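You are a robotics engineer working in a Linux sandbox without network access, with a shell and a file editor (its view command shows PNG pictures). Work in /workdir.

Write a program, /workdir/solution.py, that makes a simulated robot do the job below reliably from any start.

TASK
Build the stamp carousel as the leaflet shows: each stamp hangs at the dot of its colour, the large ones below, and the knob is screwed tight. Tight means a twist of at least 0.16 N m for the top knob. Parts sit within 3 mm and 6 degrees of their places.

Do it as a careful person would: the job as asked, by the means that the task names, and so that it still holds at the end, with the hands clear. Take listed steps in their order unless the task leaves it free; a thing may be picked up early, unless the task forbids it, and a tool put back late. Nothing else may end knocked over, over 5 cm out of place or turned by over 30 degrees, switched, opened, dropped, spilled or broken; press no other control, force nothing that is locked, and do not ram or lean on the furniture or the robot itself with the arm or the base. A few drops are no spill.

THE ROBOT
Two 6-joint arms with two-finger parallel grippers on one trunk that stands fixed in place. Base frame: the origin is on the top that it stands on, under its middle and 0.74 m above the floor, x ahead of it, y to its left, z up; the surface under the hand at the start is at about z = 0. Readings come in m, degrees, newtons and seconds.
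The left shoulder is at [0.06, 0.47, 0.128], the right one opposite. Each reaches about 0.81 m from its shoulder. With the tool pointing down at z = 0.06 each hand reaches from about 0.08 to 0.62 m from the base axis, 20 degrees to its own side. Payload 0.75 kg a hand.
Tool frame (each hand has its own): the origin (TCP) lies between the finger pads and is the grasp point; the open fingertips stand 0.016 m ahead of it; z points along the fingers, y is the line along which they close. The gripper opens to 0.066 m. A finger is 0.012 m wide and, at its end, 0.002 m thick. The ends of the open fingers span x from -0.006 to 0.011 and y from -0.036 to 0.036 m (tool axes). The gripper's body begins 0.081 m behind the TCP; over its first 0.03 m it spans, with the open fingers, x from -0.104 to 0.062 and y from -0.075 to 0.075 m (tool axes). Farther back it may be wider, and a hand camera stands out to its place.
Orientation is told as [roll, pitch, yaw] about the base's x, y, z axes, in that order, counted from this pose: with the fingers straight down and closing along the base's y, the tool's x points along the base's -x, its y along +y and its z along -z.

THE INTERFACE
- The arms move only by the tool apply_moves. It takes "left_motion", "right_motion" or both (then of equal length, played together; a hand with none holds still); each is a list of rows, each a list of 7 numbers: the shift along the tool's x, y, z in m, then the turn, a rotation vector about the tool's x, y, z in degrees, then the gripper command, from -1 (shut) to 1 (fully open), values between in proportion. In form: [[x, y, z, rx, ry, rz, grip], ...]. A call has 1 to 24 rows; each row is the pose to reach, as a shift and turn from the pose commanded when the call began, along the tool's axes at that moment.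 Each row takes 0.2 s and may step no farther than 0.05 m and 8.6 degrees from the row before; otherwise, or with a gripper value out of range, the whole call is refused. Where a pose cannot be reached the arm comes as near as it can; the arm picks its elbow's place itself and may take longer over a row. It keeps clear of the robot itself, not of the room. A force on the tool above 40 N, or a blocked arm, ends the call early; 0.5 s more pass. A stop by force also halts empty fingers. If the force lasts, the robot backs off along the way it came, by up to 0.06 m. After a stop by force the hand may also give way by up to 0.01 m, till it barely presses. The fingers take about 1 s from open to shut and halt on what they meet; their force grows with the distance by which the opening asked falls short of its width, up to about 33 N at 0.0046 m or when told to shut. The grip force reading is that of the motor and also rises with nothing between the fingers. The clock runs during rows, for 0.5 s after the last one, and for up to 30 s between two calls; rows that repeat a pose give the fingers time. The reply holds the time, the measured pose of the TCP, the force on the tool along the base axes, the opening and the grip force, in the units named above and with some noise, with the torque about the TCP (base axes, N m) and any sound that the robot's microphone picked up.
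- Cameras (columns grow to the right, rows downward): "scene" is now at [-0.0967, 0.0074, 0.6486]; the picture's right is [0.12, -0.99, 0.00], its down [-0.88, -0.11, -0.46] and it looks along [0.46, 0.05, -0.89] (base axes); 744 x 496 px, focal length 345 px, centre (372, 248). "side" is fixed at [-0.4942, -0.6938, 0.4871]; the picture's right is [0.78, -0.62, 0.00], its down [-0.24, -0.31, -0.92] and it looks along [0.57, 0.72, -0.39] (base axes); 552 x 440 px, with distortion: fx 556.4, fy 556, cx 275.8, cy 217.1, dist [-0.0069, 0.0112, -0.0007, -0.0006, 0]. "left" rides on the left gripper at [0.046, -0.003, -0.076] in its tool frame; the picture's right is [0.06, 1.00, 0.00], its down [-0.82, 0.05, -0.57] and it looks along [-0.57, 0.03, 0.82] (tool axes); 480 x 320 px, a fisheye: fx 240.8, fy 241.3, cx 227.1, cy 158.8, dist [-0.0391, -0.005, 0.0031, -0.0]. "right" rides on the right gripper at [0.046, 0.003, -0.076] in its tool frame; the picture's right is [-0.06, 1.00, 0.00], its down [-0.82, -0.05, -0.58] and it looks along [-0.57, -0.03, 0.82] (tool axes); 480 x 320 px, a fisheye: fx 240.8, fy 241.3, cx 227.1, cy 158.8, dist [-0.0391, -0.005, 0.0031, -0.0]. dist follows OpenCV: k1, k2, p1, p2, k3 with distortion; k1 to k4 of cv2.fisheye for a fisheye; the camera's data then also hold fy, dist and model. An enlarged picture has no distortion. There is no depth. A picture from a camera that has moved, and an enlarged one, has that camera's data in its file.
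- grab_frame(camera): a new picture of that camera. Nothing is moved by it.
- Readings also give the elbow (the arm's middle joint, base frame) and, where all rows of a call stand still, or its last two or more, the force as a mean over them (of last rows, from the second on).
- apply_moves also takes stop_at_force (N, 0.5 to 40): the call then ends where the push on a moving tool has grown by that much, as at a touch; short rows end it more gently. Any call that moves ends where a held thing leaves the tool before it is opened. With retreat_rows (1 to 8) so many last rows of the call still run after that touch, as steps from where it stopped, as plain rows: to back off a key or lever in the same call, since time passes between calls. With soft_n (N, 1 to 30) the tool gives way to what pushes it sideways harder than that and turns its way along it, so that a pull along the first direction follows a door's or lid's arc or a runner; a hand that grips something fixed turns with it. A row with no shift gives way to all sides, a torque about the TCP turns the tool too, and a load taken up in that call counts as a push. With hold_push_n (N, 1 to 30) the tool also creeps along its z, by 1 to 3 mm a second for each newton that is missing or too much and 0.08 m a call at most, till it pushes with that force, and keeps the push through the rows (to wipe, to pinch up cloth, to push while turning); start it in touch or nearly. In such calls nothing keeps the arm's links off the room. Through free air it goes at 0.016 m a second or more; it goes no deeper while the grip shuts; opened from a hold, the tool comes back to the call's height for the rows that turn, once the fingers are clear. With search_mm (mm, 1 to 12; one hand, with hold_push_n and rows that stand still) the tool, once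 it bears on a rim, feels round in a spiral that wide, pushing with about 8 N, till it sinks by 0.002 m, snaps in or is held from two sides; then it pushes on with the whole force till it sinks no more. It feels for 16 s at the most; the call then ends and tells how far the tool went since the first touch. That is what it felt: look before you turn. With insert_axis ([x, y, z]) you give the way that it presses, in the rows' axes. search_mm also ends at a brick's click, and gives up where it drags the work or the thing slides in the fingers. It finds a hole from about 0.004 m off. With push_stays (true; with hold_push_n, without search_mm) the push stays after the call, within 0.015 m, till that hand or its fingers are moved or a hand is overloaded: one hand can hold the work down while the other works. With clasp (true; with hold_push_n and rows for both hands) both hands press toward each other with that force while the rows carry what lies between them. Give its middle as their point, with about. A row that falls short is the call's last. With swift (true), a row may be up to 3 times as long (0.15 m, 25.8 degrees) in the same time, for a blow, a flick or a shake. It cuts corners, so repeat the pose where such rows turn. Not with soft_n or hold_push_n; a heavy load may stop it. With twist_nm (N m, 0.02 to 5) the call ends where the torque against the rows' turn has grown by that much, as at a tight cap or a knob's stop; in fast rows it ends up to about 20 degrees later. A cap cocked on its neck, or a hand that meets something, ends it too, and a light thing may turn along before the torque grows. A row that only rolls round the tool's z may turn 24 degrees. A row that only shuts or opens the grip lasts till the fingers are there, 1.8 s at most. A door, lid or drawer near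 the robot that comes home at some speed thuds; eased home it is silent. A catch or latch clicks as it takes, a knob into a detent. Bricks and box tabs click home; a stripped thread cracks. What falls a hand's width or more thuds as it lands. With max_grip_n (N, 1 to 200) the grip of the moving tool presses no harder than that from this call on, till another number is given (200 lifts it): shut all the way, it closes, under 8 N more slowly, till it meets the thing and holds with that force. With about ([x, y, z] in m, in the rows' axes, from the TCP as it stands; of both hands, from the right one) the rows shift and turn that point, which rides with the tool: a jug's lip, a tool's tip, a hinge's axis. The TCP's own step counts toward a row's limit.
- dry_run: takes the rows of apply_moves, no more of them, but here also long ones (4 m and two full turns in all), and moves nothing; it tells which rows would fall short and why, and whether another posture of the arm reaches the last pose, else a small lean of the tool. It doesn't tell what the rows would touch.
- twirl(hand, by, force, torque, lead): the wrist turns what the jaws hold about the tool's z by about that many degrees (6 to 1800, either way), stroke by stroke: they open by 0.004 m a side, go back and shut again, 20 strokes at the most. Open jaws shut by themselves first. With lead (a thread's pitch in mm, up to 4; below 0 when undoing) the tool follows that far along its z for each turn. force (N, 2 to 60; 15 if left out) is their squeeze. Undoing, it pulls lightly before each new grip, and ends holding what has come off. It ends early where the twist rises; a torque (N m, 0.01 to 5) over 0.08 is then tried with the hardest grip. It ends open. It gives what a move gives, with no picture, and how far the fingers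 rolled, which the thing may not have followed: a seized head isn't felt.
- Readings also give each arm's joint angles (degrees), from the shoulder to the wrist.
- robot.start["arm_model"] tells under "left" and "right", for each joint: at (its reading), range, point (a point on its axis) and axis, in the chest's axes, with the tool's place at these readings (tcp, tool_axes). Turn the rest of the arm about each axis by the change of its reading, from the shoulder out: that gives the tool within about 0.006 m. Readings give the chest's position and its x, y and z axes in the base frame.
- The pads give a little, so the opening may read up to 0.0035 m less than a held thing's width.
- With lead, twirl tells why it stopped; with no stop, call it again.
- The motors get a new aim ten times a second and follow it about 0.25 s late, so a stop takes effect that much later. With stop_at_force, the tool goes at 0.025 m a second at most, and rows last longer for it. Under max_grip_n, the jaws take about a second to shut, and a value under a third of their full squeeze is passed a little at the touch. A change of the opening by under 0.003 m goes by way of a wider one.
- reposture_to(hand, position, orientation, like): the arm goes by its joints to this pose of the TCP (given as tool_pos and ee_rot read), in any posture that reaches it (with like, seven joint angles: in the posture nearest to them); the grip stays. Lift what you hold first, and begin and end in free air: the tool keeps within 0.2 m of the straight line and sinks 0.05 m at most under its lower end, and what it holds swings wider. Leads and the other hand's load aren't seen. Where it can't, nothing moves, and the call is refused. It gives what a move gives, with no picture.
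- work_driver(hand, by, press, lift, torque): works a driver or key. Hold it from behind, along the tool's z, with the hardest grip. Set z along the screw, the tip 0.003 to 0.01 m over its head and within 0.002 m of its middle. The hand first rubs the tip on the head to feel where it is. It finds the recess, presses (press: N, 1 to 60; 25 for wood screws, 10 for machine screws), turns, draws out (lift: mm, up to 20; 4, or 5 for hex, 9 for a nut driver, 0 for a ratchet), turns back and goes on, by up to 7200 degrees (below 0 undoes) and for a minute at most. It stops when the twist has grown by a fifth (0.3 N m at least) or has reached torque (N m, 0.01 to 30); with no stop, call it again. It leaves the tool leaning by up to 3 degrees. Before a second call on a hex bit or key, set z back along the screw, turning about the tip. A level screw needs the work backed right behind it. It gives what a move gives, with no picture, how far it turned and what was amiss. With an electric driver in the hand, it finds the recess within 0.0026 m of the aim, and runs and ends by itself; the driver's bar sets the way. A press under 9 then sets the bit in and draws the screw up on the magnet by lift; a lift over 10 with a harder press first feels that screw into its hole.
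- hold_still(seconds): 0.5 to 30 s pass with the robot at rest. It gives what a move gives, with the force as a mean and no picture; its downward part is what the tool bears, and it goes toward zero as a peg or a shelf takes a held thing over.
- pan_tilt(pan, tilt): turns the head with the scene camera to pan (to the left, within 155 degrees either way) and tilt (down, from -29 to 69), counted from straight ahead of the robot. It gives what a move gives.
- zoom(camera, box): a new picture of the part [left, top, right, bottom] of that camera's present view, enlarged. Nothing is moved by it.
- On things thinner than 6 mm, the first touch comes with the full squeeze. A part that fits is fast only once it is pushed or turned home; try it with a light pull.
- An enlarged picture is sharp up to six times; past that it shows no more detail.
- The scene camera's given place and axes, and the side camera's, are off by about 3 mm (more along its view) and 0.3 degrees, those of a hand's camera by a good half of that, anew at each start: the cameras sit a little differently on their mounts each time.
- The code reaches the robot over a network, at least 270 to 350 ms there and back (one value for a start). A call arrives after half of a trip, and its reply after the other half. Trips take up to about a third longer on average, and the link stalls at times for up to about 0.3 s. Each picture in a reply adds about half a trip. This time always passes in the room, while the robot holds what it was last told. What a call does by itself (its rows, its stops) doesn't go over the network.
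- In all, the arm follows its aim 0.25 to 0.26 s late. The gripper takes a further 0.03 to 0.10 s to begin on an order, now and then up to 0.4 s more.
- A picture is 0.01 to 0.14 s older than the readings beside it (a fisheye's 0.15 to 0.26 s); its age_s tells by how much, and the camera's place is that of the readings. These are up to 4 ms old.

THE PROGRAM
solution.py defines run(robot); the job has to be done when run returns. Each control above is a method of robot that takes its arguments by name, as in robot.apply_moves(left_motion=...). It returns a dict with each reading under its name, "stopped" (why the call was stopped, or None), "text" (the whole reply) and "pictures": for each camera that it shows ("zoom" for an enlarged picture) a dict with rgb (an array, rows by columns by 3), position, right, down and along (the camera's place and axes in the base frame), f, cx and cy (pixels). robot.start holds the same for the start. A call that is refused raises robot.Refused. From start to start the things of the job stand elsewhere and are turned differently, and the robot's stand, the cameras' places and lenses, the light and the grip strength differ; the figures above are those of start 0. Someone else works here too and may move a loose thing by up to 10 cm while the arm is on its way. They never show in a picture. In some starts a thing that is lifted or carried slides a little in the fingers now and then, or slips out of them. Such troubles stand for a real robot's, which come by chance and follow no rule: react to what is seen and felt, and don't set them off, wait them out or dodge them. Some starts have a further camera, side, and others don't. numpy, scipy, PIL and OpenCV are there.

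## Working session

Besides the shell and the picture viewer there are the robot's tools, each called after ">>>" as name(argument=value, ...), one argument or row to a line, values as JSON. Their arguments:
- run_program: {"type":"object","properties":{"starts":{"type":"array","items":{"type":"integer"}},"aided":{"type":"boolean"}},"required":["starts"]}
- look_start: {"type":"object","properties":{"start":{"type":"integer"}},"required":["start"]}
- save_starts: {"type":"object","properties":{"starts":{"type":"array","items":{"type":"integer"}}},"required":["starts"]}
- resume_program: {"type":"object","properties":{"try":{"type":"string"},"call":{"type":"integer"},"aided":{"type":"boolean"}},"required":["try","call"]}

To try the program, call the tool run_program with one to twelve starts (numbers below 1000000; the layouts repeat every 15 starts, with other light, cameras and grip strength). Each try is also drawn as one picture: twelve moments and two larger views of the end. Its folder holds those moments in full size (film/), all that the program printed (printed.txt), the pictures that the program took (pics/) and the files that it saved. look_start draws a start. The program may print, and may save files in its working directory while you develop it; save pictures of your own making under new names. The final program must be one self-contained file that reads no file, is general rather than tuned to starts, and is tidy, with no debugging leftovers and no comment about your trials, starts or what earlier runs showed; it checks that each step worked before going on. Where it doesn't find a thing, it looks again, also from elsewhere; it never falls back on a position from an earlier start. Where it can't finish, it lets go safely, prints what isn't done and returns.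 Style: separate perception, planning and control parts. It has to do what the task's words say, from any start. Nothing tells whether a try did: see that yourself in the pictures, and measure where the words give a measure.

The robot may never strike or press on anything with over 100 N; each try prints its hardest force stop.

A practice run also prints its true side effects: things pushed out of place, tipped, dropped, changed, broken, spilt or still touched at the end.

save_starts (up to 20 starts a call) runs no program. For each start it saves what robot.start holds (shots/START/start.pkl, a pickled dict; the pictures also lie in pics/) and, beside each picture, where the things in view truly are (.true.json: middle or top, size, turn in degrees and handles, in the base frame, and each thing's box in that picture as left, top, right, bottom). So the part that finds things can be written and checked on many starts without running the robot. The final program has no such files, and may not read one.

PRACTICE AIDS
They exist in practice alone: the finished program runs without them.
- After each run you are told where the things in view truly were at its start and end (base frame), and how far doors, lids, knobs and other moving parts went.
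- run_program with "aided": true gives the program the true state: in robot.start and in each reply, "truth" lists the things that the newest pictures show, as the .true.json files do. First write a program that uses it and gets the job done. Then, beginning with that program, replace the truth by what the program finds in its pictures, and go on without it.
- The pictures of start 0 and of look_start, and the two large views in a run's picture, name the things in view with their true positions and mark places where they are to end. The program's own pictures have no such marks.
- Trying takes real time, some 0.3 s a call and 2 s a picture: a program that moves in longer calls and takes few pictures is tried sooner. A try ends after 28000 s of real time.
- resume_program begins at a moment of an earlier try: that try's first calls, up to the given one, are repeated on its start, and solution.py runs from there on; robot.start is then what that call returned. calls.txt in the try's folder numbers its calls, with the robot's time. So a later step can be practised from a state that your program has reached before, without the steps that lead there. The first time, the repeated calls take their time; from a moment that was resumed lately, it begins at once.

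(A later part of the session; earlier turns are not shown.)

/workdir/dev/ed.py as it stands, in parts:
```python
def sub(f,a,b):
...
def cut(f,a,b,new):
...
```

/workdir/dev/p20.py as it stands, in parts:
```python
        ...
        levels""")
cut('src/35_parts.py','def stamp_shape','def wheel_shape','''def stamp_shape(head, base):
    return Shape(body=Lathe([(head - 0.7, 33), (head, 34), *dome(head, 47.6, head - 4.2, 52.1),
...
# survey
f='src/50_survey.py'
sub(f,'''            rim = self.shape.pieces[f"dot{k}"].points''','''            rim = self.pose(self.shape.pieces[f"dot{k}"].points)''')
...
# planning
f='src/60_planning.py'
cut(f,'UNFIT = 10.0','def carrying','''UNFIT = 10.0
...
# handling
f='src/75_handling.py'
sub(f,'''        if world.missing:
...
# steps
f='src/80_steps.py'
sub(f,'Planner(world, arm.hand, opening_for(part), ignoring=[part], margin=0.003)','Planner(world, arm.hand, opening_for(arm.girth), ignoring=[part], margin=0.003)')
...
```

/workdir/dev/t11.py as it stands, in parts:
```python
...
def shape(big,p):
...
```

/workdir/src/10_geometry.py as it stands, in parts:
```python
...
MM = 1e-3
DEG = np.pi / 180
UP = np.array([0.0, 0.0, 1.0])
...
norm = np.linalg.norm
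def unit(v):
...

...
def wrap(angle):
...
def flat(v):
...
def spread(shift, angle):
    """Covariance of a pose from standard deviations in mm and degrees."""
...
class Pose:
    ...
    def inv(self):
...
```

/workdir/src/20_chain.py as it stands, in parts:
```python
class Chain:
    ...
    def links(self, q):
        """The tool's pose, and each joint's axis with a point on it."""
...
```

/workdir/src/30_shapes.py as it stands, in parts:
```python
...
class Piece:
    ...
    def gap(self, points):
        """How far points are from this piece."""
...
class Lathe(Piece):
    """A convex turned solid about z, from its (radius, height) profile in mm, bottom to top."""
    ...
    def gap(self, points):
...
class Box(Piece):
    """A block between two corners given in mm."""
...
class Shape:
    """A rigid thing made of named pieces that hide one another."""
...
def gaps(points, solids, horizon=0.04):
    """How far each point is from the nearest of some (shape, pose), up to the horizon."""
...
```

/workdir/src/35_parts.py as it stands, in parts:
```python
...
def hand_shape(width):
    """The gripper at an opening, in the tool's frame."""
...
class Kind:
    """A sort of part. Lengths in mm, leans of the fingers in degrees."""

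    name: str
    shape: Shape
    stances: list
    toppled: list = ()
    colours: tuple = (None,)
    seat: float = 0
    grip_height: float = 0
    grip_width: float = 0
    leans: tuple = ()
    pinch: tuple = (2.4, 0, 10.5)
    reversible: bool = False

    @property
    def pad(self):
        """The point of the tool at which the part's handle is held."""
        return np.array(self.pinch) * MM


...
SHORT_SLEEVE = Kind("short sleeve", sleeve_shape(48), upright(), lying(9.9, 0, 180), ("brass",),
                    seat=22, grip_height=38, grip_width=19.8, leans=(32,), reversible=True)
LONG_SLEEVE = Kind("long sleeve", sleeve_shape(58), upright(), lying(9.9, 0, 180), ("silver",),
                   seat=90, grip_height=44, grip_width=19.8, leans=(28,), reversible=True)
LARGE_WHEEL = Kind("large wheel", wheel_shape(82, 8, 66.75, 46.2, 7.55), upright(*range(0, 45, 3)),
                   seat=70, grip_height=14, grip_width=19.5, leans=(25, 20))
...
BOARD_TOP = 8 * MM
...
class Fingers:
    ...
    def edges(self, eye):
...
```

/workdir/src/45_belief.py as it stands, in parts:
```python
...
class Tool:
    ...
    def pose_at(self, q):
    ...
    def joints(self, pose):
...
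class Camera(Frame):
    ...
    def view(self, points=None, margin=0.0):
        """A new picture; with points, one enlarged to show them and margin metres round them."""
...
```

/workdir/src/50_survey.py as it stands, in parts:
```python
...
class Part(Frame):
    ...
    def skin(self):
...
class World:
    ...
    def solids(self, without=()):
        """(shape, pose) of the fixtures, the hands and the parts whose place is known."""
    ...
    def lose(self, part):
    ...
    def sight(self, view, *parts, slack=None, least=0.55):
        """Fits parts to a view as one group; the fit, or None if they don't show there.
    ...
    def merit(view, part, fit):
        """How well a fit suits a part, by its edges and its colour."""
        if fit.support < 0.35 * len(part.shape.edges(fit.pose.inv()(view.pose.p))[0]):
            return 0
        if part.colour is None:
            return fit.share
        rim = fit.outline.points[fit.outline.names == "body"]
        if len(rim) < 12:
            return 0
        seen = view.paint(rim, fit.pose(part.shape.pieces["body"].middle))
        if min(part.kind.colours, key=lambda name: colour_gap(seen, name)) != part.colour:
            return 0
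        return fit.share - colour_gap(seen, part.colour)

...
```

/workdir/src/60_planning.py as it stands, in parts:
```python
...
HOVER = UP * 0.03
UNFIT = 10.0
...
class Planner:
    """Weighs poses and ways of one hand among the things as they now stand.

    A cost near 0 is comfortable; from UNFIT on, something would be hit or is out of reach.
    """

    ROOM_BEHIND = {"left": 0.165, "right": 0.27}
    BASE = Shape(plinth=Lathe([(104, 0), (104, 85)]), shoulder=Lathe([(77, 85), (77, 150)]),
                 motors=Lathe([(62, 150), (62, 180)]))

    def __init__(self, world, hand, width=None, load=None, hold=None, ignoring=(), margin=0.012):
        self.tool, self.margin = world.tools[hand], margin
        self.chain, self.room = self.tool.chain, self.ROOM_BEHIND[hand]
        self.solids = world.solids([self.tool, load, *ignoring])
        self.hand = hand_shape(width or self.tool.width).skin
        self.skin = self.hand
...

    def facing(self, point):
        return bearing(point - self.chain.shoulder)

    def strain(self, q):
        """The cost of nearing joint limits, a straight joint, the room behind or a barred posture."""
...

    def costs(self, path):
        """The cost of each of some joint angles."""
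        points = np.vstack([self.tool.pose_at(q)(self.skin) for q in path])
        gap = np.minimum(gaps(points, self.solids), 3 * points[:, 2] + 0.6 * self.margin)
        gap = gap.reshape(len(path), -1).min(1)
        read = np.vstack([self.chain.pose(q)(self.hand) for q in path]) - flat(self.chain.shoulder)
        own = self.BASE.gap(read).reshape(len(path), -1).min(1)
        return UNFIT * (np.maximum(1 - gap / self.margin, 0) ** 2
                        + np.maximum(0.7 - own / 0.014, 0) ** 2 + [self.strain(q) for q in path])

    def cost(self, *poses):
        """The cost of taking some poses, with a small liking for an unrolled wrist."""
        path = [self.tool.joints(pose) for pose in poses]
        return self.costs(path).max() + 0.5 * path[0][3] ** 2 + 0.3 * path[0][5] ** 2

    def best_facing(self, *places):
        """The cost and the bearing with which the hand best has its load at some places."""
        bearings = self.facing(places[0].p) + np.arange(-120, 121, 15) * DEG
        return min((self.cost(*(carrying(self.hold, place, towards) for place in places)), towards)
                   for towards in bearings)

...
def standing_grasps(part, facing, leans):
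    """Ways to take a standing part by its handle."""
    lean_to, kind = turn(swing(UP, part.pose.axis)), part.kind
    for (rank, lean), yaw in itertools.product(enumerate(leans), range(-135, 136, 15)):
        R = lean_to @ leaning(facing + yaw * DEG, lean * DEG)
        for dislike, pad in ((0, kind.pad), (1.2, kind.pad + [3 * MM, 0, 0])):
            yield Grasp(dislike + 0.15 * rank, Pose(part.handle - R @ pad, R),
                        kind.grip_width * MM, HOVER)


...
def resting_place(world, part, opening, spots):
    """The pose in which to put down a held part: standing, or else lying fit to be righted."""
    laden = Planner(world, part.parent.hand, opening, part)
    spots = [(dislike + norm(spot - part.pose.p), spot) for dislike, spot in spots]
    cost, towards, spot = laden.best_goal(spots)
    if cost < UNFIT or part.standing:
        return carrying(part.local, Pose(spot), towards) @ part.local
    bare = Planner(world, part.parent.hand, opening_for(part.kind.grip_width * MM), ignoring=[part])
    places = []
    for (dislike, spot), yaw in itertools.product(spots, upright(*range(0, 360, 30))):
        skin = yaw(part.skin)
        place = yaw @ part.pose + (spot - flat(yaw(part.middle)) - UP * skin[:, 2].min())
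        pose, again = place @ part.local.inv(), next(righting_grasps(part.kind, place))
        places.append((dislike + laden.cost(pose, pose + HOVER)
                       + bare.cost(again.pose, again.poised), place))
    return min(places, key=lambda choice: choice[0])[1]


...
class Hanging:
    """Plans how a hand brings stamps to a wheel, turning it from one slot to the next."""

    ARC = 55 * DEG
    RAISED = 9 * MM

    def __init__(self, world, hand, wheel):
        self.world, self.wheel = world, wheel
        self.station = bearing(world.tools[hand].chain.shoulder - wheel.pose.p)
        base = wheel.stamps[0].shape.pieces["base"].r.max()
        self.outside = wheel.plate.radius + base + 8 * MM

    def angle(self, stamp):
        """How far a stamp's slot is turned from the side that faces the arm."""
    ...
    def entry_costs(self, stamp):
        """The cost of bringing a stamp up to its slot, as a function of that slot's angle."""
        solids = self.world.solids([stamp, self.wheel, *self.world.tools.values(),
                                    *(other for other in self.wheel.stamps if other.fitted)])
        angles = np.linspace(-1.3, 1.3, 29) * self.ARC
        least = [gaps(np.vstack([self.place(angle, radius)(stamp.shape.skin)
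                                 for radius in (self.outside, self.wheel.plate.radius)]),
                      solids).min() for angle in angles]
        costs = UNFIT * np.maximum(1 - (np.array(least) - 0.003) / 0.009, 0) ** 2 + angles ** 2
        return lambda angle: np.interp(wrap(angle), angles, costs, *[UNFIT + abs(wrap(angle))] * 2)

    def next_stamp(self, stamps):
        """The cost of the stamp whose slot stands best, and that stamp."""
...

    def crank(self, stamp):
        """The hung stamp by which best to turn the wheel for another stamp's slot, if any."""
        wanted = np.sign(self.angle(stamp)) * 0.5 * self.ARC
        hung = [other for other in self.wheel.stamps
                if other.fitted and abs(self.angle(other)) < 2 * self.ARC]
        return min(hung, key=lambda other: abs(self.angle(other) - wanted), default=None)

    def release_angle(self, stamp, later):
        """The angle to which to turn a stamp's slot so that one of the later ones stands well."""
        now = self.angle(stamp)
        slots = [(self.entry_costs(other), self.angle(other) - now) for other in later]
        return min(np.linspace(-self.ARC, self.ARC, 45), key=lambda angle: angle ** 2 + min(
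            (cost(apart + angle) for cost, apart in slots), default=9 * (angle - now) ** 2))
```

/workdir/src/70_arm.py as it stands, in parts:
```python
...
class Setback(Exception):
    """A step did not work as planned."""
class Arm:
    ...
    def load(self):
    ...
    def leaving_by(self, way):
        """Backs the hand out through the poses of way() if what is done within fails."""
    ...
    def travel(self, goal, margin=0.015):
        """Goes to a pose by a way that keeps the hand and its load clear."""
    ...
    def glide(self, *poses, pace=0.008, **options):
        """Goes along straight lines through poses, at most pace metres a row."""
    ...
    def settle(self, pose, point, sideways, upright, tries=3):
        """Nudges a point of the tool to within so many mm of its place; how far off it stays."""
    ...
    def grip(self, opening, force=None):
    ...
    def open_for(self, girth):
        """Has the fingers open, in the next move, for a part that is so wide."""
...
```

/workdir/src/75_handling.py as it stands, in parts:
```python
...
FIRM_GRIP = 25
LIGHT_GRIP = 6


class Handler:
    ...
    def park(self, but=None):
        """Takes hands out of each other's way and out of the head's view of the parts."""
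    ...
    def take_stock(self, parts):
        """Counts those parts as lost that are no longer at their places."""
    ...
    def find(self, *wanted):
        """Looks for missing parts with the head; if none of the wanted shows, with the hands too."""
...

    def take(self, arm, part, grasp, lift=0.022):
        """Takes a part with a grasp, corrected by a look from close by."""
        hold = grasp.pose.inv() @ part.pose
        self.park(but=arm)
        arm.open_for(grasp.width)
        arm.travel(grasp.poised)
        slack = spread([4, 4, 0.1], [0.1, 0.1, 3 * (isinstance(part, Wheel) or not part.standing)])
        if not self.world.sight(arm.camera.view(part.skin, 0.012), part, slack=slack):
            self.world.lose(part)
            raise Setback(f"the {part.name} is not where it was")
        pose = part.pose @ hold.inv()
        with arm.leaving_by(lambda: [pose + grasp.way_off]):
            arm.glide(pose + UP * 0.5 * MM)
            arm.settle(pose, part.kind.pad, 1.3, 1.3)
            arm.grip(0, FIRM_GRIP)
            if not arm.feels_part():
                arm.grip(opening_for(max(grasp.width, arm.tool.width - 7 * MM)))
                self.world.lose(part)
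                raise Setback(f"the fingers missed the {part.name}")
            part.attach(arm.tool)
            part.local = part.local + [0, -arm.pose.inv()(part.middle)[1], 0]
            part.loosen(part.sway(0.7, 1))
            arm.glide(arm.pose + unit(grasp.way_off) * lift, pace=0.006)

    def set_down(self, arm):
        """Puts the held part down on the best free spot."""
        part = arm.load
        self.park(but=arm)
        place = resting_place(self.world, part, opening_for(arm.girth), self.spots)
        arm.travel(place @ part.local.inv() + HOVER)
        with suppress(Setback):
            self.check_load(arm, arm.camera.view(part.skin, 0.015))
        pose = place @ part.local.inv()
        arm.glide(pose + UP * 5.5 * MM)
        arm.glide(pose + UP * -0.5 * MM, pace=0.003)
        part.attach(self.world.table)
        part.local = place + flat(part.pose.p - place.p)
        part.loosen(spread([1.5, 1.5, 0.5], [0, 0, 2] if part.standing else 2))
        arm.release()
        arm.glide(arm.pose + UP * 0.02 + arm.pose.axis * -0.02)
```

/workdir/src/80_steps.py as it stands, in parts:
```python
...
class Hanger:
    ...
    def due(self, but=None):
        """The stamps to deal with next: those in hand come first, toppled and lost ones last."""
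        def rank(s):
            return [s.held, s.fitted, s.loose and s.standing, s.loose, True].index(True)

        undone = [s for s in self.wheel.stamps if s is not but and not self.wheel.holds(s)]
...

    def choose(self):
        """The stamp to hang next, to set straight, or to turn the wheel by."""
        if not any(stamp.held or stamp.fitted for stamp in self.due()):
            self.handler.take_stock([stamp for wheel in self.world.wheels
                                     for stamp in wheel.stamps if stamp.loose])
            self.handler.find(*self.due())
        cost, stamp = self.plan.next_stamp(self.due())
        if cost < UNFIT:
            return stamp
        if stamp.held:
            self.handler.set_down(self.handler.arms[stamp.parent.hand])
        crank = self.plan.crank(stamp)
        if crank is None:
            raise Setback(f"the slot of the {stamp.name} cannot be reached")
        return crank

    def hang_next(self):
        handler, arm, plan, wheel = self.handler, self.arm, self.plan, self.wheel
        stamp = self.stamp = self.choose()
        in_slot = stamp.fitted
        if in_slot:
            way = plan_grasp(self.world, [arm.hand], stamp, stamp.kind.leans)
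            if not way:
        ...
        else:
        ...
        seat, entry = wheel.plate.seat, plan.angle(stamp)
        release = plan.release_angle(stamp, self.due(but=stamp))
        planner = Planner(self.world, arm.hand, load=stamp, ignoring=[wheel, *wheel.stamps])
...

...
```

View /workdir/pics/a.png

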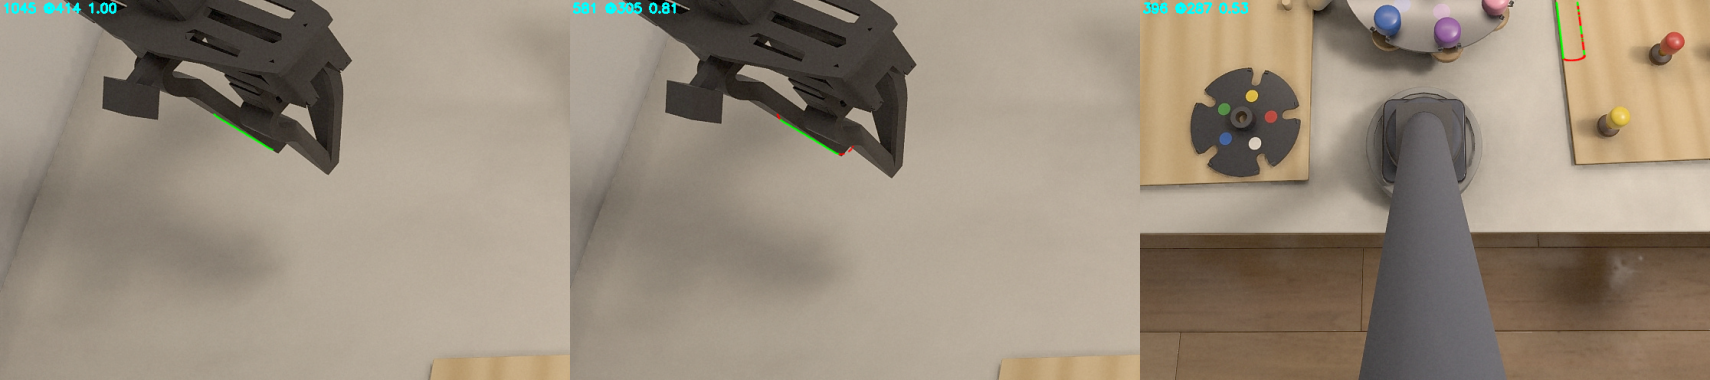

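```bash
cd /workdir && cp -r src old/src5 && cd dev && cat > p21.py <<'E'
from ed import *
# --- perception
sub('src/35_parts.py','''    reversible: bool = False
''','''    reversible: bool = False
    least_shown: float = 0.35
''')
sub('src/35_parts.py','''                    seat=22, grip_height=38, grip_width=19.8, leans=(32,), reversible=True)''',
'''                    seat=22, grip_height=38, grip_width=19.8, leans=(32,),
                    reversible=True, least_shown=0.6)''')
sub('src/35_parts.py','''                   seat=90, grip_height=44, grip_width=19.8, leans=(28,), reversible=True)''',
'''                   seat=90, grip_height=44, grip_width=19.8, leans=(28,),
                   reversible=True, least_shown=0.6)''')
sub('src/50_survey.py','''        if fit.support < 0.35 * len(part.shape.edges(fit.pose.inv()(view.pose.p))[0]):
''','''        whole = len(part.shape.edges(fit.pose.inv()(view.pose.p))[0])
        if fit.support < part.kind.least_shown * whole:
''')
# --- planner
f='src/60_planning.py'
cut(f,'    BASE = Shape(plinth','    def facing','''    BASE = Shape(plinth=Box((-103, -103, 0), (103, 103, 88)),
                 shoulder=Lathe([(75, 88), (75, 152)]), motors=Lathe([(60, 152), (60, 180)]))
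    FOREARM_RADIUS = 32 * MM

    def __init__(self, world, hand, width=None, load=None, hold=None, ignoring=(), margin=0.012):
        self.tool, self.margin = world.tools[hand], margin
        self.chain, self.room = self.tool.chain, self.ROOM_BEHIND[hand]
        self.solids = world.solids([self.tool, load, *ignoring])
        self.hand = hand_shape(width or self.tool.width).skin
        self.skin = self.hand
        if load is not None:
            self.hold = hold or load.local
            self.skin = np.vstack([self.hand, self.hold(load.shape.skin)])
        self.floor = (BOARD_TOP + 4 * MM) * (self.skin[:, 2] < -0.06)

''')
cut(f,'    def costs(self, path):','    def cost(self','''    def clearances(self, path):
        """How far the hand, its load and the forearm keep from things, at some joint angles."""
        points = np.vstack([self.tool.pose_at(q)(self.skin) for q in path])
        height = points[:, 2].reshape(len(path), -1) - self.floor
        forearm = np.vstack([np.linspace(*self.chain.links(q + self.tool.offsets)[2][2:4], 10)
                             for q in path])
        return np.min([gap.reshape(len(path), -1).min(1) for gap in (
            gaps(points, self.solids), 3 * height + 0.6 * self.margin,
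            gaps(forearm, self.solids, 0.08) - self.FOREARM_RADIUS)], axis=0)

    def costs(self, path):
        """The cost of each of some joint angles."""
        read = np.vstack([self.chain.pose(q)(self.hand) for q in path]) - flat(self.chain.shoulder)
        own = self.BASE.gap(read).reshape(len(path), -1).min(1)
        return UNFIT * (np.maximum(1 - self.clearances(path) / self.margin, 0) ** 2
                        + np.maximum(0.7 - own / 0.014, 0) ** 2 + [self.strain(q) for q in path])

''')
cut(f,'    def cost(self, *poses):','    def best_facing','''    def cost(self, *poses):
        """The cost of taking some poses, with a liking for an unrolled wrist and a short reach."""
        path = [self.tool.joints(pose) for pose in poses]
        stretch = max(norm(flat(poses[0].p - self.chain.shoulder)) - 0.5, 0)
        return self.costs(path).max() + 0.5 * path[0][3] ** 2 + 0.3 * path[0][5] ** 2 + 6 * stretch

''')
sub(f,'range(-135, 136, 15)','range(-165, 166, 15)')
sub(f,'''    spots = [(dislike + norm(spot - part.pose.p), spot) for dislike, spot in spots]
''','''    rooms = gaps(np.array([spot + UP * 0.02 for _, spot in spots]), laden.solids)
    spots = [(dislike + norm(spot - part.pose.p) + 3 * UNFIT * (room < 0.025), spot)
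             for (dislike, spot), room in zip(spots, rooms)]
''')
sub(f,'''                       + bare.cost(again.pose, again.poised), place))''','''                       + 0.3 * min(bare.cost(again.pose, again.poised), UNFIT), place))''')
sub(f,'''        return lambda angle: np.interp(wrap(angle), angles, costs, *[UNFIT + abs(wrap(angle))] * 2)
''','''
        def cost(angle):
            too_far = UNFIT + 3 * abs(wrap(angle))
            return np.interp(wrap(angle), angles, costs, too_far, too_far)

        return cost
''')
sub(f,'angles = np.linspace(-1.3, 1.3, 29) * self.ARC','angles = np.linspace(-self.ENTRY_ARC, self.ENTRY_ARC, 29)')
sub(f,'''    ARC = 55 * DEG
''','''    ARC = 55 * DEG
    ENTRY_ARC = 71.5 * DEG
''')
cut(f,'    def crank(self, stamp):','    def release_angle','''    def cranking(self, stamp):
        """How to turn a slot to the arm: a hung stamp to turn by and the one to bring, or None."""
        def apart(one, other):
            return abs(wrap(self.angle(one) - self.angle(other)))

        hung = [other for other in self.wheel.stamps if other.fitted or other.held]
        near = [other for other in hung if abs(self.angle(other)) < 2 * self.ARC]
        leader = min(hung, key=partial(apart, stamp), default=None)
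        if not near or apart(stamp, leader) > 2 * self.ARC:
            return None
        crank = min(near, key=partial(apart, leader))
        return crank, stamp if crank is leader else leader

    def reachable(self, stamp):
        return abs(self.angle(stamp)) < self.ENTRY_ARC or self.cranking(stamp) is not None

''')
# --- steps
f='src/80_steps.py'
sub(f,'''            return [s.held, s.fitted, s.loose and s.standing, s.loose, True].index(True)
''','''            ready = s.loose and self.plan.reachable(s)
            return [s.held, s.fitted, ready and s.standing, ready, True].index(True)
''')
cut(f,'    def choose(self):','        in_slot = stamp.fitted','''    def choose(self):
        """The stamp to hang or to set straight; or one to turn the wheel by, and one to bring."""
        if not any(stamp.held or stamp.fitted for stamp in self.due()):
            self.handler.take_stock([stamp for wheel in self.world.wheels
                                     for stamp in wheel.stamps if stamp.loose])
            self.handler.find(*(list(filter(self.plan.reachable, self.due())) or self.due()))
        cost, stamp = self.plan.next_stamp(self.due())
        if cost < UNFIT:
            return [stamp]
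        if stamp.held:
            self.handler.set_down(self.handler.arms[stamp.parent.hand])
        if not (cranking := self.plan.cranking(stamp)):
            raise Setback(f"the slot of the {stamp.name} cannot be reached")
        return cranking

    def hang_next(self):
        handler, arm, plan, wheel = self.handler, self.arm, self.plan, self.wheel
        stamp, *later = self.choose()
        self.stamp = stamp
''')
sub(f,'plan.release_angle(stamp, self.due(but=stamp))','plan.release_angle(stamp, later or self.due(but=stamp))')
# --- handling
f='src/75_handling.py'
cut(f,'    def take(self, arm, part','            arm.grip(0, FIRM_GRIP)','''    def aim(self, arm, part, grasp):
        """Lines the poised hand up with a part by looks from close by; the corrected grasp pose."""
        hold = grasp.pose.inv() @ part.pose
        slack = (spread([4, 4, 1], 3) if isinstance(part, Wheel) else
                 spread([4, 4, 0.1], [0.1, 0.1, 0 if part.standing else 3]))
        for _ in range(3):
            if not self.world.sight(arm.camera.view(part.skin, 0.012), part, slack=slack):
                self.world.lose(part)
                raise Setback(f"the {part.name} is not where it was")
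            pose = part.pose @ hold.inv()
            aside = norm(np.cross(pose.p - arm.pose.p, unit(grasp.way_off)))
            if aside > 3 * MM:
                arm.glide(pose + grasp.way_off)
            if aside < 6 * MM:
                break
        return pose

    def take(self, arm, part, grasp, lift=0.022):
        """Takes a part with a grasp, and lifts it."""
        self.park(but=arm)
        arm.open_for(grasp.width)
        arm.travel(grasp.poised)
        pose = self.aim(arm, part, grasp)
        with arm.leaving_by(lambda: [arm.pose + grasp.way_off]):
            arm.glide(pose + UP * 0.5 * MM)
            if arm.settle(pose, part.kind.pad, 1.3, 1.3) > BLOCKED:
                self.world.lose(part)
                raise Setback(f"the fingers do not get round the {part.name}")
''')
sub(f,'LIGHT_GRIP = 6\n','LIGHT_GRIP = 6\nBLOCKED = 5 * MM\n')
sub(f,'''        arm.glide(pose + UP * 5.5 * MM)
''','''        arm.glide(pose + UP * 5.5 * MM)
        if arm.pose.p[2] - pose.p[2] > 5.5 * MM + 2 * BLOCKED:
            arm.glide(pose + HOVER)
            self.spots = [(dislike + UNFIT * (norm(flat(spot - part.middle)) < 0.02), spot)
                          for dislike, spot in self.spots]
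            raise Setback(f"something is in the way under the {part.name}")
''')
E
python3 p21.py && cd .. && ./mk && python3 dev/lint.py
```

```text
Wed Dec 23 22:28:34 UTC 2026
unused globals set()
attrs not defined ['Refused', 'T', 'all', 'any', 'append', 'apply_moves', 'as_euler', 'as_matrix', 'as_rotvec', 'astype', 'cholesky', 'dry_run', 'from_euler', 'from_matrix', 'fromkeys', 'get', 'grab_frame', 'index', 'items', 'join', 'max', 'mean', 'min', 'norm', 'pan_tilt', 'pop', 'reposture_to', 'reshape', 'round', 'solve', 'sort', 'stop', 'sum', 'svd', 'tolist', 'values', 'zoom']
defs unused []
long [(430, 101), (455, 101), (507, 101), (664, 101), (974, 101), (979, 102), (1089, 103), (1373, 102), (1655, 101), (1874, 101), (2099, 102), (2390, 105)]
```

>>> run_program(
  starts=[41,42,43,44,45,46,47,48,49,50],
)

```text
start 41: the program ran to its end; ended at 814 s after 512 calls; force stops 0; side effects: none; picture: runs/021_start41/film.png
truly, at the start (base frame, m): carousel foot middle [0.143, -0.016, 0.09], turned -87.0 degrees; short sleeve middle [0.216, 0.16, 0.032], turned -83.0 degrees; large wheel middle [0.144, 0.277, 0.018], turned -58.0 degrees; large stamp middle [0.137, -0.218, 0.035], turned -95.0 degrees; large stamp middle [0.003, -0.266, 0.035], turned -95.0 degrees; large stamp middle [0.063, -0.329, 0.035], turned -95.0 degrees; large stamp middle [0.207, -0.164, 0.035], turned -95.0 degrees; large stamp middle [0.077, -0.154, 0.035], turned -95.0 degrees; large stamp middle [0.197, -0.281, 0.035], turned -95.0 degrees; large stamp middle [0.008, -0.207, 0.035], turned -95.0 degrees; large stamp middle [0.133, -0.276, 0.035], turned -95.0 degrees; long sleeve middle [0.155, 0.15, 0.037], turned -83.0 degrees; small wheel middle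 [0.039, 0.169, 0.018], turned -58.0 degrees; small stamp middle [-0.002, -0.324, 0.035], turned -95.0 degrees; small stamp middle [0.072, -0.212, 0.035], turned -95.0 degrees; small stamp middle [0.012, -0.149, 0.035], turned -95.0 degrees
truly, at the end (base frame, m): carousel foot middle [0.145, -0.017, 0.09], turned -89.0 degrees; short sleeve middle [0.145, -0.017, 0.046], turned -99.0 degrees; large wheel middle [0.145, -0.017, 0.08], turned 141.0 degrees; large stamp middle [0.188, 0.034, 0.069], turned 41.0 degrees; large stamp middle [0.139, 0.05, 0.069], turned 52.0 degrees; large stamp middle [0.093, 0.026, 0.069], turned 115.0 degrees; large stamp middle [0.079, -0.023, 0.069], turned -178.0 degrees; large stamp middle [0.102, -0.069, 0.069], turned -100.0 degrees; large stamp middle [0.152, -0.084, 0.069], turned -73.0 degrees; large stamp middle [0.197, -0.059, 0.069], turned -75.0 degrees; large stamp middle [0.211, -0.01, 0.069], turned 0.0 degrees; long sleeve middle [0.145, -0.017, 0.119], turned -97.0 degrees; small wheel middle [0.145, -0.017, 0.158], turned 90.0 degrees; small stamp middle [0.184, -0.016, 0.147], turned 35.0 degrees; small stamp middle [0.157, 0.021, 0.147], turned 113.0 degrees; small stamp middle [0.113, 0.006, 0.147], turned 176.0 degrees
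The carousel is built and the knob is tight.

start 42: the program ran to its end; ended at 814 s after 525 calls; force stops 0; side effects: none; picture: runs/021_start42/film.png
truly, at the start (base frame, m): carousel foot middle [0.147, -0.023, 0.09], turned -107.0 degrees; short sleeve middle [0.191, 0.164, 0.032], turned -95.0 degrees; large wheel middle [0.145, 0.294, 0.018], turned -70.0 degrees; large stamp middle [0.137, -0.217, 0.035], turned -85.0 degrees; large stamp middle [0.013, -0.287, 0.035], turned -85.0 degrees; large stamp middle [0.083, -0.339, 0.035], turned -85.0 degrees; large stamp middle [0.196, -0.152, 0.035], turned -85.0 degrees; large stamp middle [0.067, -0.165, 0.035], turned -85.0 degrees; large stamp middle [0.207, -0.269, 0.035], turned -85.0 degrees; large stamp middle [0.007, -0.229, 0.035], turned -85.0 degrees; large stamp middle [0.142, -0.275, 0.035], turned -85.0 degrees; long sleeve middle [0.129, 0.167, 0.037], turned -95.0 degrees; small wheel middle [0.02, 0.21, 0.018], turned -70.0 degrees; small stamp middle [0.018, -0.346, 0.035], turned -85.0 degrees; small stamp middle [0.072, -0.223, 0.035], turned -85.0 degrees; small stamp middle [0.002, -0.171, 0.035], turned -85.0 degrees
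truly, at the end (base frame, m): carousel foot middle [0.147, -0.023, 0.09], turned -107.0 degrees; short sleeve middle [0.147, -0.022, 0.046], turned -97.0 degrees; large wheel middle [0.147, -0.022, 0.08], turned 148.0 degrees; large stamp middle [0.183, 0.034, 0.069], turned 54.0 degrees; large stamp middle [0.133, 0.042, 0.069], turned 64.0 degrees; large stamp middle [0.091, 0.014, 0.069], turned 136.0 degrees; large stamp middle [0.082, -0.037, 0.069], turned -166.0 degrees; large stamp middle [0.112, -0.078, 0.069], turned -91.0 degrees; large stamp middle [0.162, -0.088, 0.069], turned -62.0 degrees; large stamp middle [0.204, -0.057, 0.069], turned -66.0 degrees; large stamp middle [0.212, -0.007, 0.069], turned 14.0 degrees; long sleeve middle [0.147, -0.022, 0.119], turned -107.0 degrees; small wheel middle [0.147, -0.022, 0.158], turned 25.0 degrees; small stamp middle [0.163, -0.056, 0.147], turned -73.0 degrees; small stamp middle [0.185, -0.017, 0.147], turned 60.0 degrees; small stamp middle [0.154, 0.017, 0.147], turned 113.0 degrees
The carousel is built and the knob is tight.

start 43: the program ran to its end; ended at 787 s after 528 calls; force stops 0; side effects: none; picture: runs/021_start43/film.png
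truly, at the start (base frame, m): carousel foot middle [0.143, 0.009, 0.09], turned -61.0 degrees; short sleeve middle [0.195, 0.165, 0.032], turned -92.0 degrees; large wheel middle [0.143, 0.293, 0.018], turned -67.0 degrees; large stamp middle [0.145, -0.223, 0.035], turned -88.0 degrees; large stamp middle [0.017, -0.286, 0.035], turned -88.0 degrees; large stamp middle [0.083, -0.342, 0.035], turned -88.0 degrees; large stamp middle [0.208, -0.163, 0.035], turned -88.0 degrees; large stamp middle [0.078, -0.167, 0.035], turned -88.0 degrees; large stamp middle [0.212, -0.28, 0.035], turned -88.0 degrees; large stamp middle [0.015, -0.227, 0.035], turned -88.0 degrees; large stamp middle [0.147, -0.282, 0.035], turned -88.0 degrees; long sleeve middle [0.133, 0.165, 0.037], turned -92.0 degrees; small wheel middle [0.022, 0.202, 0.018], turned -67.0 degrees; small stamp middle [0.018, -0.344, 0.035], turned -88.0 degrees; small stamp middle [0.08, -0.225, 0.035], turned -88.0 degrees; small stamp middle [0.013, -0.169, 0.035], turned -88.0 degrees
truly, at the end (base frame, m): carousel foot middle [0.142, 0.009, 0.09], turned -62.0 degrees; short sleeve middle [0.142, 0.01, 0.046], turned -107.0 degrees; large wheel middle [0.142, 0.01, 0.08], turned -76.0 degrees; large stamp middle [0.078, -0.007, 0.069], turned -124.0 degrees; large stamp middle [0.108, -0.048, 0.069], turned -112.0 degrees; large stamp middle [0.158, -0.055, 0.069], turned 174.0 degrees; large stamp middle [0.201, -0.025, 0.069], turned 21.0 degrees; large stamp middle [0.208, 0.026, 0.069], turned 43.0 degrees; large stamp middle [0.177, 0.068, 0.069], turned 122.0 degrees; large stamp middle [0.125, 0.075, 0.069], turned 117.0 degrees; large stamp middle [0.084, 0.044, 0.069], turned -164.0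 degrees; long sleeve middle [0.143, 0.009, 0.119], turned -106.0 degrees; small wheel middle [0.142, 0.01, 0.158], turned 26.0 degrees; small stamp middle [0.159, -0.025, 0.147], turned -93.0 degrees; small stamp middle [0.181, 0.015, 0.147], turned 47.0 degrees; small stamp middle [0.148, 0.048, 0.147], turned 109.0 degrees
The carousel is built and the knob is tight.

start 44: the program ran to its end; ended at 814 s after 545 calls; force stops 0; side effects: none; picture: runs/021_start44/film.png
truly, at the start (base frame, m): carousel foot middle [0.165, 0.016, 0.09], turned -88.0 degrees; short sleeve middle [0.186, 0.156, 0.032], turned -97.0 degrees; large wheel middle [0.145, 0.287, 0.018], turned -72.0 degrees; large stamp middle [0.142, -0.224, 0.035], turned -88.0 degrees; large stamp middle [0.014, -0.286, 0.035], turned -88.0 degrees; large stamp middle [0.081, -0.342, 0.035], turned -88.0 degrees; large stamp middle [0.206, -0.163, 0.035], turned -88.0 degrees; large stamp middle [0.076, -0.167, 0.035], turned -88.0 degrees; large stamp middle [0.209, -0.28, 0.035], turned -88.0 degrees; large stamp middle [0.013, -0.227, 0.035], turned -88.0 degrees; large stamp middle [0.144, -0.282, 0.035], turned -88.0 degrees; long sleeve middle [0.124, 0.161, 0.037], turned -97.0 degrees; small wheel middle [0.017, 0.208, 0.018], turned -72.0 degrees; small stamp middle [0.016, -0.344, 0.035], turned -88.0 degrees; small stamp middle [0.078, -0.225, 0.035], turned -88.0 degrees; small stamp middle [0.011, -0.169, 0.035], turned -88.0 degrees
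truly, at the end (base frame, m): carousel foot middle [0.164, 0.016, 0.09], turned -88.0 degrees; short sleeve middle [0.165, 0.016, 0.046], turned -93.0 degrees; large wheel middle [0.165, 0.016, 0.08], turned 144.0 degrees; large stamp middle [0.205, 0.071, 0.069], turned 50.0 degrees; large stamp middle [0.155, 0.083, 0.069], turned 62.0 degrees; large stamp middle [0.11, 0.057, 0.069], turned 131.0 degrees; large stamp middle [0.098, 0.006, 0.069], turned -169.0 degrees; large stamp middle [0.124, -0.039, 0.069], turned -94.0 degrees; large stamp middle [0.176, -0.051, 0.069], turned -66.0 degrees; large stamp middle [0.218, -0.023, 0.069], turned -70.0 degrees; large stamp middle [0.231, 0.026, 0.069], turned 17.0 degrees; long sleeve middle [0.165, 0.016, 0.119], turned -98.0 degrees; small wheel middle [0.165, 0.016, 0.158], turned 168.0 degrees; small stamp middle [0.174, 0.054, 0.147], turned 69.0 degrees; small stamp middle [0.131, 0.036, 0.147], turned 116.0 degrees; small stamp middle [0.137, -0.009, 0.147], turned -108.0 degrees
Setback: the left arm falls short (row 4: the arm would meet the robot's body; short by 0.006 m and 0.0 degrees)
The carousel is built and the knob is tight.

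start 45: the program ran to its end; ended at 811 s after 543 calls; force stops 0; side effects: none; picture: runs/021_start45/film.png
truly, at the start (base frame, m): carousel foot middle [0.144, -0.024, 0.09], turned -67.0 degrees; short sleeve middle [0.199, 0.157, 0.032], turned -89.0 degrees; large wheel middle [0.141, 0.283, 0.018], turned -64.0 degrees; large stamp middle [0.138, -0.228, 0.035], turned -88.0 degrees; large stamp middle [0.01, -0.291, 0.035], turned -88.0 degrees; large stamp middle [0.077, -0.347, 0.035], turned -88.0 degrees; large stamp middle [0.201, -0.168, 0.035], turned -88.0 degrees; large stamp middle [0.071, -0.172, 0.035], turned -88.0 degrees; large stamp middle [0.205, -0.285, 0.035], turned -88.0 degrees; large stamp middle [0.008, -0.232, 0.035], turned -88.0 degrees; large stamp middle [0.14, -0.287, 0.035], turned -88.0 degrees; long sleeve middle [0.137, 0.154, 0.037], turned -89.0 degrees; small wheel middle [0.024, 0.187, 0.018], turned -64.0 degrees; small stamp middle [0.012, -0.349, 0.035], turned -88.0 degrees; small stamp middle [0.073, -0.23, 0.035], turned -88.0 degrees; small stamp middle [0.006, -0.174, 0.035], turned -88.0 degrees
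truly, at the end (base frame, m): carousel foot middle [0.144, -0.024, 0.09], turned -67.0 degrees; short sleeve middle [0.145, -0.023, 0.046], turned -98.0 degrees; large wheel middle [0.145, -0.024, 0.08], turned 149.0 degrees; large stamp middle [0.18, 0.035, 0.069], turned 54.0 degrees; large stamp middle [0.128, 0.042, 0.069], turned 65.0 degrees; large stamp middle [0.087, 0.012, 0.069], turned 12.0 degrees; large stamp middle [0.078, -0.04, 0.069], turned -164.0 degrees; large stamp middle [0.11, -0.083, 0.069], turned -94.0 degrees; large stamp middle [0.161, -0.09, 0.069], turned -61.0 degrees; large stamp middle [0.204, -0.058, 0.069], turned -67.0 degrees; large stamp middle [0.21, -0.006, 0.069], turned 15.0 degrees; long sleeve middle [0.145, -0.024, 0.119], turned -106.0 degrees; small wheel middle [0.144, -0.023, 0.158], turned 26.0 degrees; small stamp middle [0.161, -0.058, 0.147], turned -64.0 degrees; small stamp middle [0.183, -0.017, 0.147], turned 49.0 degrees; small stamp middle [0.15, 0.016, 0.147], turned 111.0 degrees
The carousel is built and the knob is tight.

start 46: the program ran to its end; ended at 821 s after 552 calls; force stops 0; side effects: none; picture: runs/021_start46/film.png
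truly, at the start (base frame, m): carousel foot middle [0.138, -0.006, 0.09], turned -77.0 degrees; short sleeve middle [0.201, 0.15, 0.032], turned -83.0 degrees; large wheel middle [0.131, 0.268, 0.018], turned -58.0 degrees; large stamp middle [0.137, -0.222, 0.035], turned -91.0 degrees; large stamp middle [0.006, -0.279, 0.035], turned -91.0 degrees; large stamp middle [0.071, -0.338, 0.035], turned -91.0 degrees; large stamp middle [0.202, -0.164, 0.035], turned -91.0 degrees; large stamp middle [0.072, -0.163, 0.035], turned -91.0 degrees; large stamp middle [0.201, -0.281, 0.035], turned -91.0 degrees; large stamp middle [0.007, -0.221, 0.035], turned -91.0 degrees; large stamp middle [0.136, -0.281, 0.035], turned -91.0 degrees; long sleeve middle [0.14, 0.141, 0.037], turned -83.0 degrees; small wheel middle [0.025, 0.161, 0.018], turned -58.0 degrees; small stamp middle [0.006, -0.338, 0.035], turned -91.0 degrees; small stamp middle [0.072, -0.221, 0.035], turned -91.0 degrees; small stamp middle [0.007, -0.162, 0.035], turned -91.0 degrees
truly, at the end (base frame, m): carousel foot middle [0.139, -0.007, 0.09], turned -78.0 degrees; short sleeve middle [0.139, -0.007, 0.046], turned -99.0 degrees; large wheel middle [0.139, -0.007, 0.08], turned -169.0 degrees; large stamp middle [0.127, 0.06, 0.069], turned 91.0 degrees; large stamp middle [0.084, 0.032, 0.069], turned 105.0 degrees; large stamp middle [0.073, -0.019, 0.069], turned 64.0 degrees; large stamp middle [0.102, -0.061, 0.069], turned -73.0 degrees; large stamp middle [0.151, -0.073, 0.069], turned -103.0 degrees; large stamp middle [0.194, -0.044, 0.069], turned -23.0 degrees; large stamp middle [0.205, 0.006, 0.069], turned -26.0 degrees; large stamp middle [0.178, 0.049, 0.069], turned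 45.0 degrees; long sleeve middle [0.139, -0.007, 0.119], turned -107.0 degrees; small wheel middle [0.138, -0.007, 0.158], turned 94.0 degrees; small stamp middle [0.178, -0.003, 0.147], turned 18.0 degrees; small stamp middle [0.148, 0.032, 0.147], turned 117.0 degrees; small stamp middle [0.107, 0.014, 0.147], turned 175.0 degrees
The carousel is built and the knob is tight.

start 47: the program ran to its end; ended at 813 s after 557 calls; force stops 0; side effects: none; picture: runs/021_start47/film.png
truly, at the start (base frame, m): carousel foot middle [0.16, -0.04, 0.09], turned -93.0 degrees; short sleeve middle [0.188, 0.142, 0.032], turned -94.0 degrees; large wheel middle [0.141, 0.272, 0.018], turned -69.0 degrees; large stamp middle [0.143, -0.217, 0.035], turned -88.0 degrees; large stamp middle [0.015, -0.279, 0.035], turned -88.0 degrees; large stamp middle [0.081, -0.335, 0.035], turned -88.0 degrees; large stamp middle [0.206, -0.156, 0.035], turned -88.0 degrees; large stamp middle [0.076, -0.16, 0.035], turned -88.0 degrees; large stamp middle [0.21, -0.273, 0.035], turned -88.0 degrees; large stamp middle [0.013, -0.22, 0.035], turned -88.0 degrees; large stamp middle [0.145, -0.275, 0.035], turned -88.0 degrees; long sleeve middle [0.126, 0.145, 0.037], turned -94.0 degrees; small wheel middle [0.017, 0.187, 0.018], turned -69.0 degrees; small stamp middle [0.016, -0.337, 0.035], turned -88.0 degrees; small stamp middle [0.078, -0.219, 0.035], turned -88.0 degrees; small stamp middle [0.011, -0.162, 0.035], turned -88.0 degrees
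truly, at the end (base frame, m): carousel foot middle [0.161, -0.042, 0.09], turned -95.0 degrees; short sleeve middle [0.161, -0.042, 0.046], turned -93.0 degrees; large wheel middle [0.161, -0.042, 0.08], turned -129.0 degrees; large stamp middle [0.109, 0.001, 0.069], turned 130.0 degrees; large stamp middle [0.094, -0.048, 0.069], turned 150.0 degrees; large stamp middle [0.117, -0.095, 0.069], turned -1.0 degrees; large stamp middle [0.167, -0.109, 0.069], turned -96.0 degrees; large stamp middle [0.212, -0.085, 0.069], turned -57.0 degrees; large stamp middle [0.227, -0.035, 0.069], turned 19.0 degrees; large stamp middle [0.203, 0.01, 0.069], turned 16.0 degrees; large stamp middle [0.155, 0.024, 0.069], turned 95.0 degrees; long sleeve middle [0.161, -0.042, 0.119], turned -108.0 degrees; small wheel middle [0.16, -0.042, 0.158], turned 15.0 degrees; small stamp middle [0.169, -0.078, 0.147], turned -96.0 degrees; small stamp middle [0.199, -0.044, 0.147], turned 43.0 degrees; small stamp middle [0.174, -0.004, 0.147], turned 103.0 degrees
The carousel is built and the knob is tight.

start 48: the program ran to its end; ended at 841 s after 548 calls; force stops 0; side effects: none; picture: runs/021_start48/film.png
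truly, at the start (base frame, m): carousel foot middle [0.131, 0.017, 0.09], turned -82.0 degrees; short sleeve middle [0.211, 0.17, 0.032], turned -81.0 degrees; large wheel middle [0.137, 0.286, 0.018], turned -56.0 degrees; large stamp middle [0.137, -0.195, 0.035], turned -84.0 degrees; large stamp middle [0.014, -0.266, 0.035], turned -84.0 degrees; large stamp middle [0.084, -0.318, 0.035], turned -84.0 degrees; large stamp middle [0.196, -0.13, 0.035], turned -84.0 degrees; large stamp middle [0.067, -0.143, 0.035], turned -84.0 degrees; large stamp middle [0.208, -0.247, 0.035], turned -84.0 degrees; large stamp middle [0.008, -0.207, 0.035], turned -84.0 degrees; large stamp middle [0.143, -0.253, 0.035], turned -84.0 degrees; long sleeve middle [0.15, 0.159, 0.037], turned -81.0 degrees; small wheel middle [0.035, 0.176, 0.018], turned -56.0 degrees; small stamp middle [0.019, -0.324, 0.035], turned -84.0 degrees; small stamp middle [0.073, -0.201, 0.035], turned -84.0 degrees; small stamp middle [0.002, -0.149, 0.035], turned -84.0 degrees
truly, at the end (base frame, m): carousel foot middle [0.131, 0.017, 0.09], turned -82.0 degrees; short sleeve middle [0.132, 0.017, 0.046], turned -98.0 degrees; large wheel middle [0.132, 0.017, 0.08], turned 147.0 degrees; large stamp middle [0.168, 0.074, 0.069], turned 54.0 degrees; large stamp middle [0.118, 0.084, 0.069], turned 69.0 degrees; large stamp middle [0.075, 0.054, 0.069], turned 136.0 degrees; large stamp middle [0.066, 0.004, 0.069], turned -169.0 degrees; large stamp middle [0.095, -0.039, 0.069], turned -89.0 degrees; large stamp middle [0.146, -0.047, 0.069], turned -64.0 degrees; large stamp middle [0.188, -0.018, 0.069], turned -63.0 degrees; large stamp middle [0.196, 0.032, 0.069], turned 14.0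 degrees; long sleeve middle [0.131, 0.017, 0.119], turned -106.0 degrees; small wheel middle [0.131, 0.017, 0.158], turned 100.0 degrees; small stamp middle [0.17, 0.025, 0.147], turned 24.0 degrees; small stamp middle [0.136, 0.056, 0.147], turned 129.0 degrees; small stamp middle [0.097, 0.034, 0.147], turned -173.0 degrees
The carousel is built and the knob is tight.

start 49: the program ran to its end; ended at 840 s after 524 calls; force stops 0; side effects: none; picture: runs/021_start49/film.png
truly, at the start (base frame, m): carousel foot middle [0.149, 0.024, 0.09], turned -95.0 degrees; short sleeve middle [0.211, 0.172, 0.032], turned -88.0 degrees; large wheel middle [0.151, 0.296, 0.018], turned -63.0 degrees; large stamp middle [0.13, -0.216, 0.035], turned -93.0 degrees; large stamp middle [-0.003, -0.268, 0.035], turned -93.0 degrees; large stamp middle [0.059, -0.33, 0.035], turned -93.0 degrees; large stamp middle [0.198, -0.161, 0.035], turned -93.0 degrees; large stamp middle [0.068, -0.155, 0.035], turned -93.0 degrees; large stamp middle [0.192, -0.278, 0.035], turned -93.0 degrees; large stamp middle [0.0, -0.21, 0.035], turned -93.0 degrees; large stamp middle [0.127, -0.275, 0.035], turned -93.0 degrees; long sleeve middle [0.149, 0.168, 0.037], turned -88.0 degrees; small wheel middle [0.036, 0.198, 0.018], turned -63.0 degrees; small stamp middle [-0.006, -0.326, 0.035], turned -93.0 degrees; small stamp middle [0.065, -0.213, 0.035], turned -93.0 degrees; small stamp middle [0.003, -0.151, 0.035], turned -93.0 degrees
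truly, at the end (base frame, m): carousel foot middle [0.15, 0.024, 0.09], turned -97.0 degrees; short sleeve middle [0.15, 0.024, 0.046], turned -111.0 degrees; large wheel middle [0.15, 0.024, 0.08], turned -125.0 degrees; large stamp middle [0.095, 0.063, 0.069], turned -177.0 degrees; large stamp middle [0.084, 0.013, 0.069], turned -164.0 degrees; large stamp middle [0.111, -0.032, 0.069], turned 135.0 degrees; large stamp middle [0.161, -0.042, 0.069], turned -84.0 degrees; large stamp middle [0.206, -0.014, 0.069], turned -10.0 degrees; large stamp middle [0.217, 0.036, 0.069], turned 60.0 degrees; large stamp middle [0.188, 0.08, 0.069], turned 67.0 degrees; large stamp middle [0.138, 0.091, 0.069], turned 142.0 degrees; long sleeve middle [0.15, 0.024, 0.119], turned -101.0 degrees; small wheel middle [0.15, 0.024, 0.158], turned 163.0 degrees; small stamp middle [0.162, 0.062, 0.147], turned 24.0 degrees; small stamp middle [0.119, 0.046, 0.147], turned 105.0 degrees; small stamp middle [0.12, 0.001, 0.147], turned -112.0 degrees
Setback: the blue large stamp is not where it was
The carousel is built and the knob is tight.

start 50: the program ran to its end; ended at 829 s after 524 calls; force stops 0; side effects: none; picture: runs/021_start50/film.png
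truly, at the start (base frame, m): carousel foot middle [0.138, 0.009, 0.09], turned -109.0 degrees; short sleeve middle [0.202, 0.169, 0.032], turned -88.0 degrees; large wheel middle [0.141, 0.292, 0.018], turned -63.0 degrees; large stamp middle [0.154, -0.211, 0.035], turned -91.0 degrees; large stamp middle [0.023, -0.269, 0.035], turned -91.0 degrees; large stamp middle [0.088, -0.328, 0.035], turned -91.0 degrees; large stamp middle [0.22, -0.154, 0.035], turned -91.0 degrees; large stamp middle [0.09, -0.152, 0.035], turned -91.0 degrees; large stamp middle [0.218, -0.271, 0.035], turned -91.0 degrees; large stamp middle [0.024, -0.21, 0.035], turned -91.0 degrees; large stamp middle [0.153, -0.27, 0.035], turned -91.0 degrees; long sleeve middle [0.14, 0.164, 0.037], turned -88.0 degrees; small wheel middle [0.027, 0.193, 0.018], turned -63.0 degrees; small stamp middle [0.023, -0.327, 0.035], turned -91.0 degrees; small stamp middle [0.089, -0.211, 0.035], turned -91.0 degrees; small stamp middle [0.025, -0.152, 0.035], turned -91.0 degrees
truly, at the end (base frame, m): carousel foot middle [0.138, 0.01, 0.09], turned -109.0 degrees; short sleeve middle [0.138, 0.01, 0.046], turned -97.0 degrees; large wheel middle [0.139, 0.01, 0.08], turned 147.0 degrees; large stamp middle [0.176, 0.067, 0.069], turned 52.0 degrees; large stamp middle [0.126, 0.075, 0.069], turned 66.0 degrees; large stamp middle [0.083, 0.047, 0.069], turned 132.0 degrees; large stamp middle [0.073, -0.003, 0.069], turned -162.0 degrees; large stamp middle [0.102, -0.047, 0.069], turned -90.0 degrees; large stamp middle [0.153, -0.056, 0.069], turned -63.0 degrees; large stamp middle [0.196, -0.028, 0.069], turned 3.0 degrees; large stamp middle [0.205, 0.023, 0.069], turned 15.0 degrees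; long sleeve middle [0.138, 0.01, 0.119], turned -108.0 degrees; small wheel middle [0.138, 0.01, 0.158], turned 30.0 degrees; small stamp middle [0.158, -0.023, 0.147], turned -86.0 degrees; small stamp middle [0.177, 0.018, 0.147], turned 59.0 degrees; small stamp middle [0.142, 0.049, 0.147], turned 113.0 degrees
The carousel is built and the knob is tight.
```

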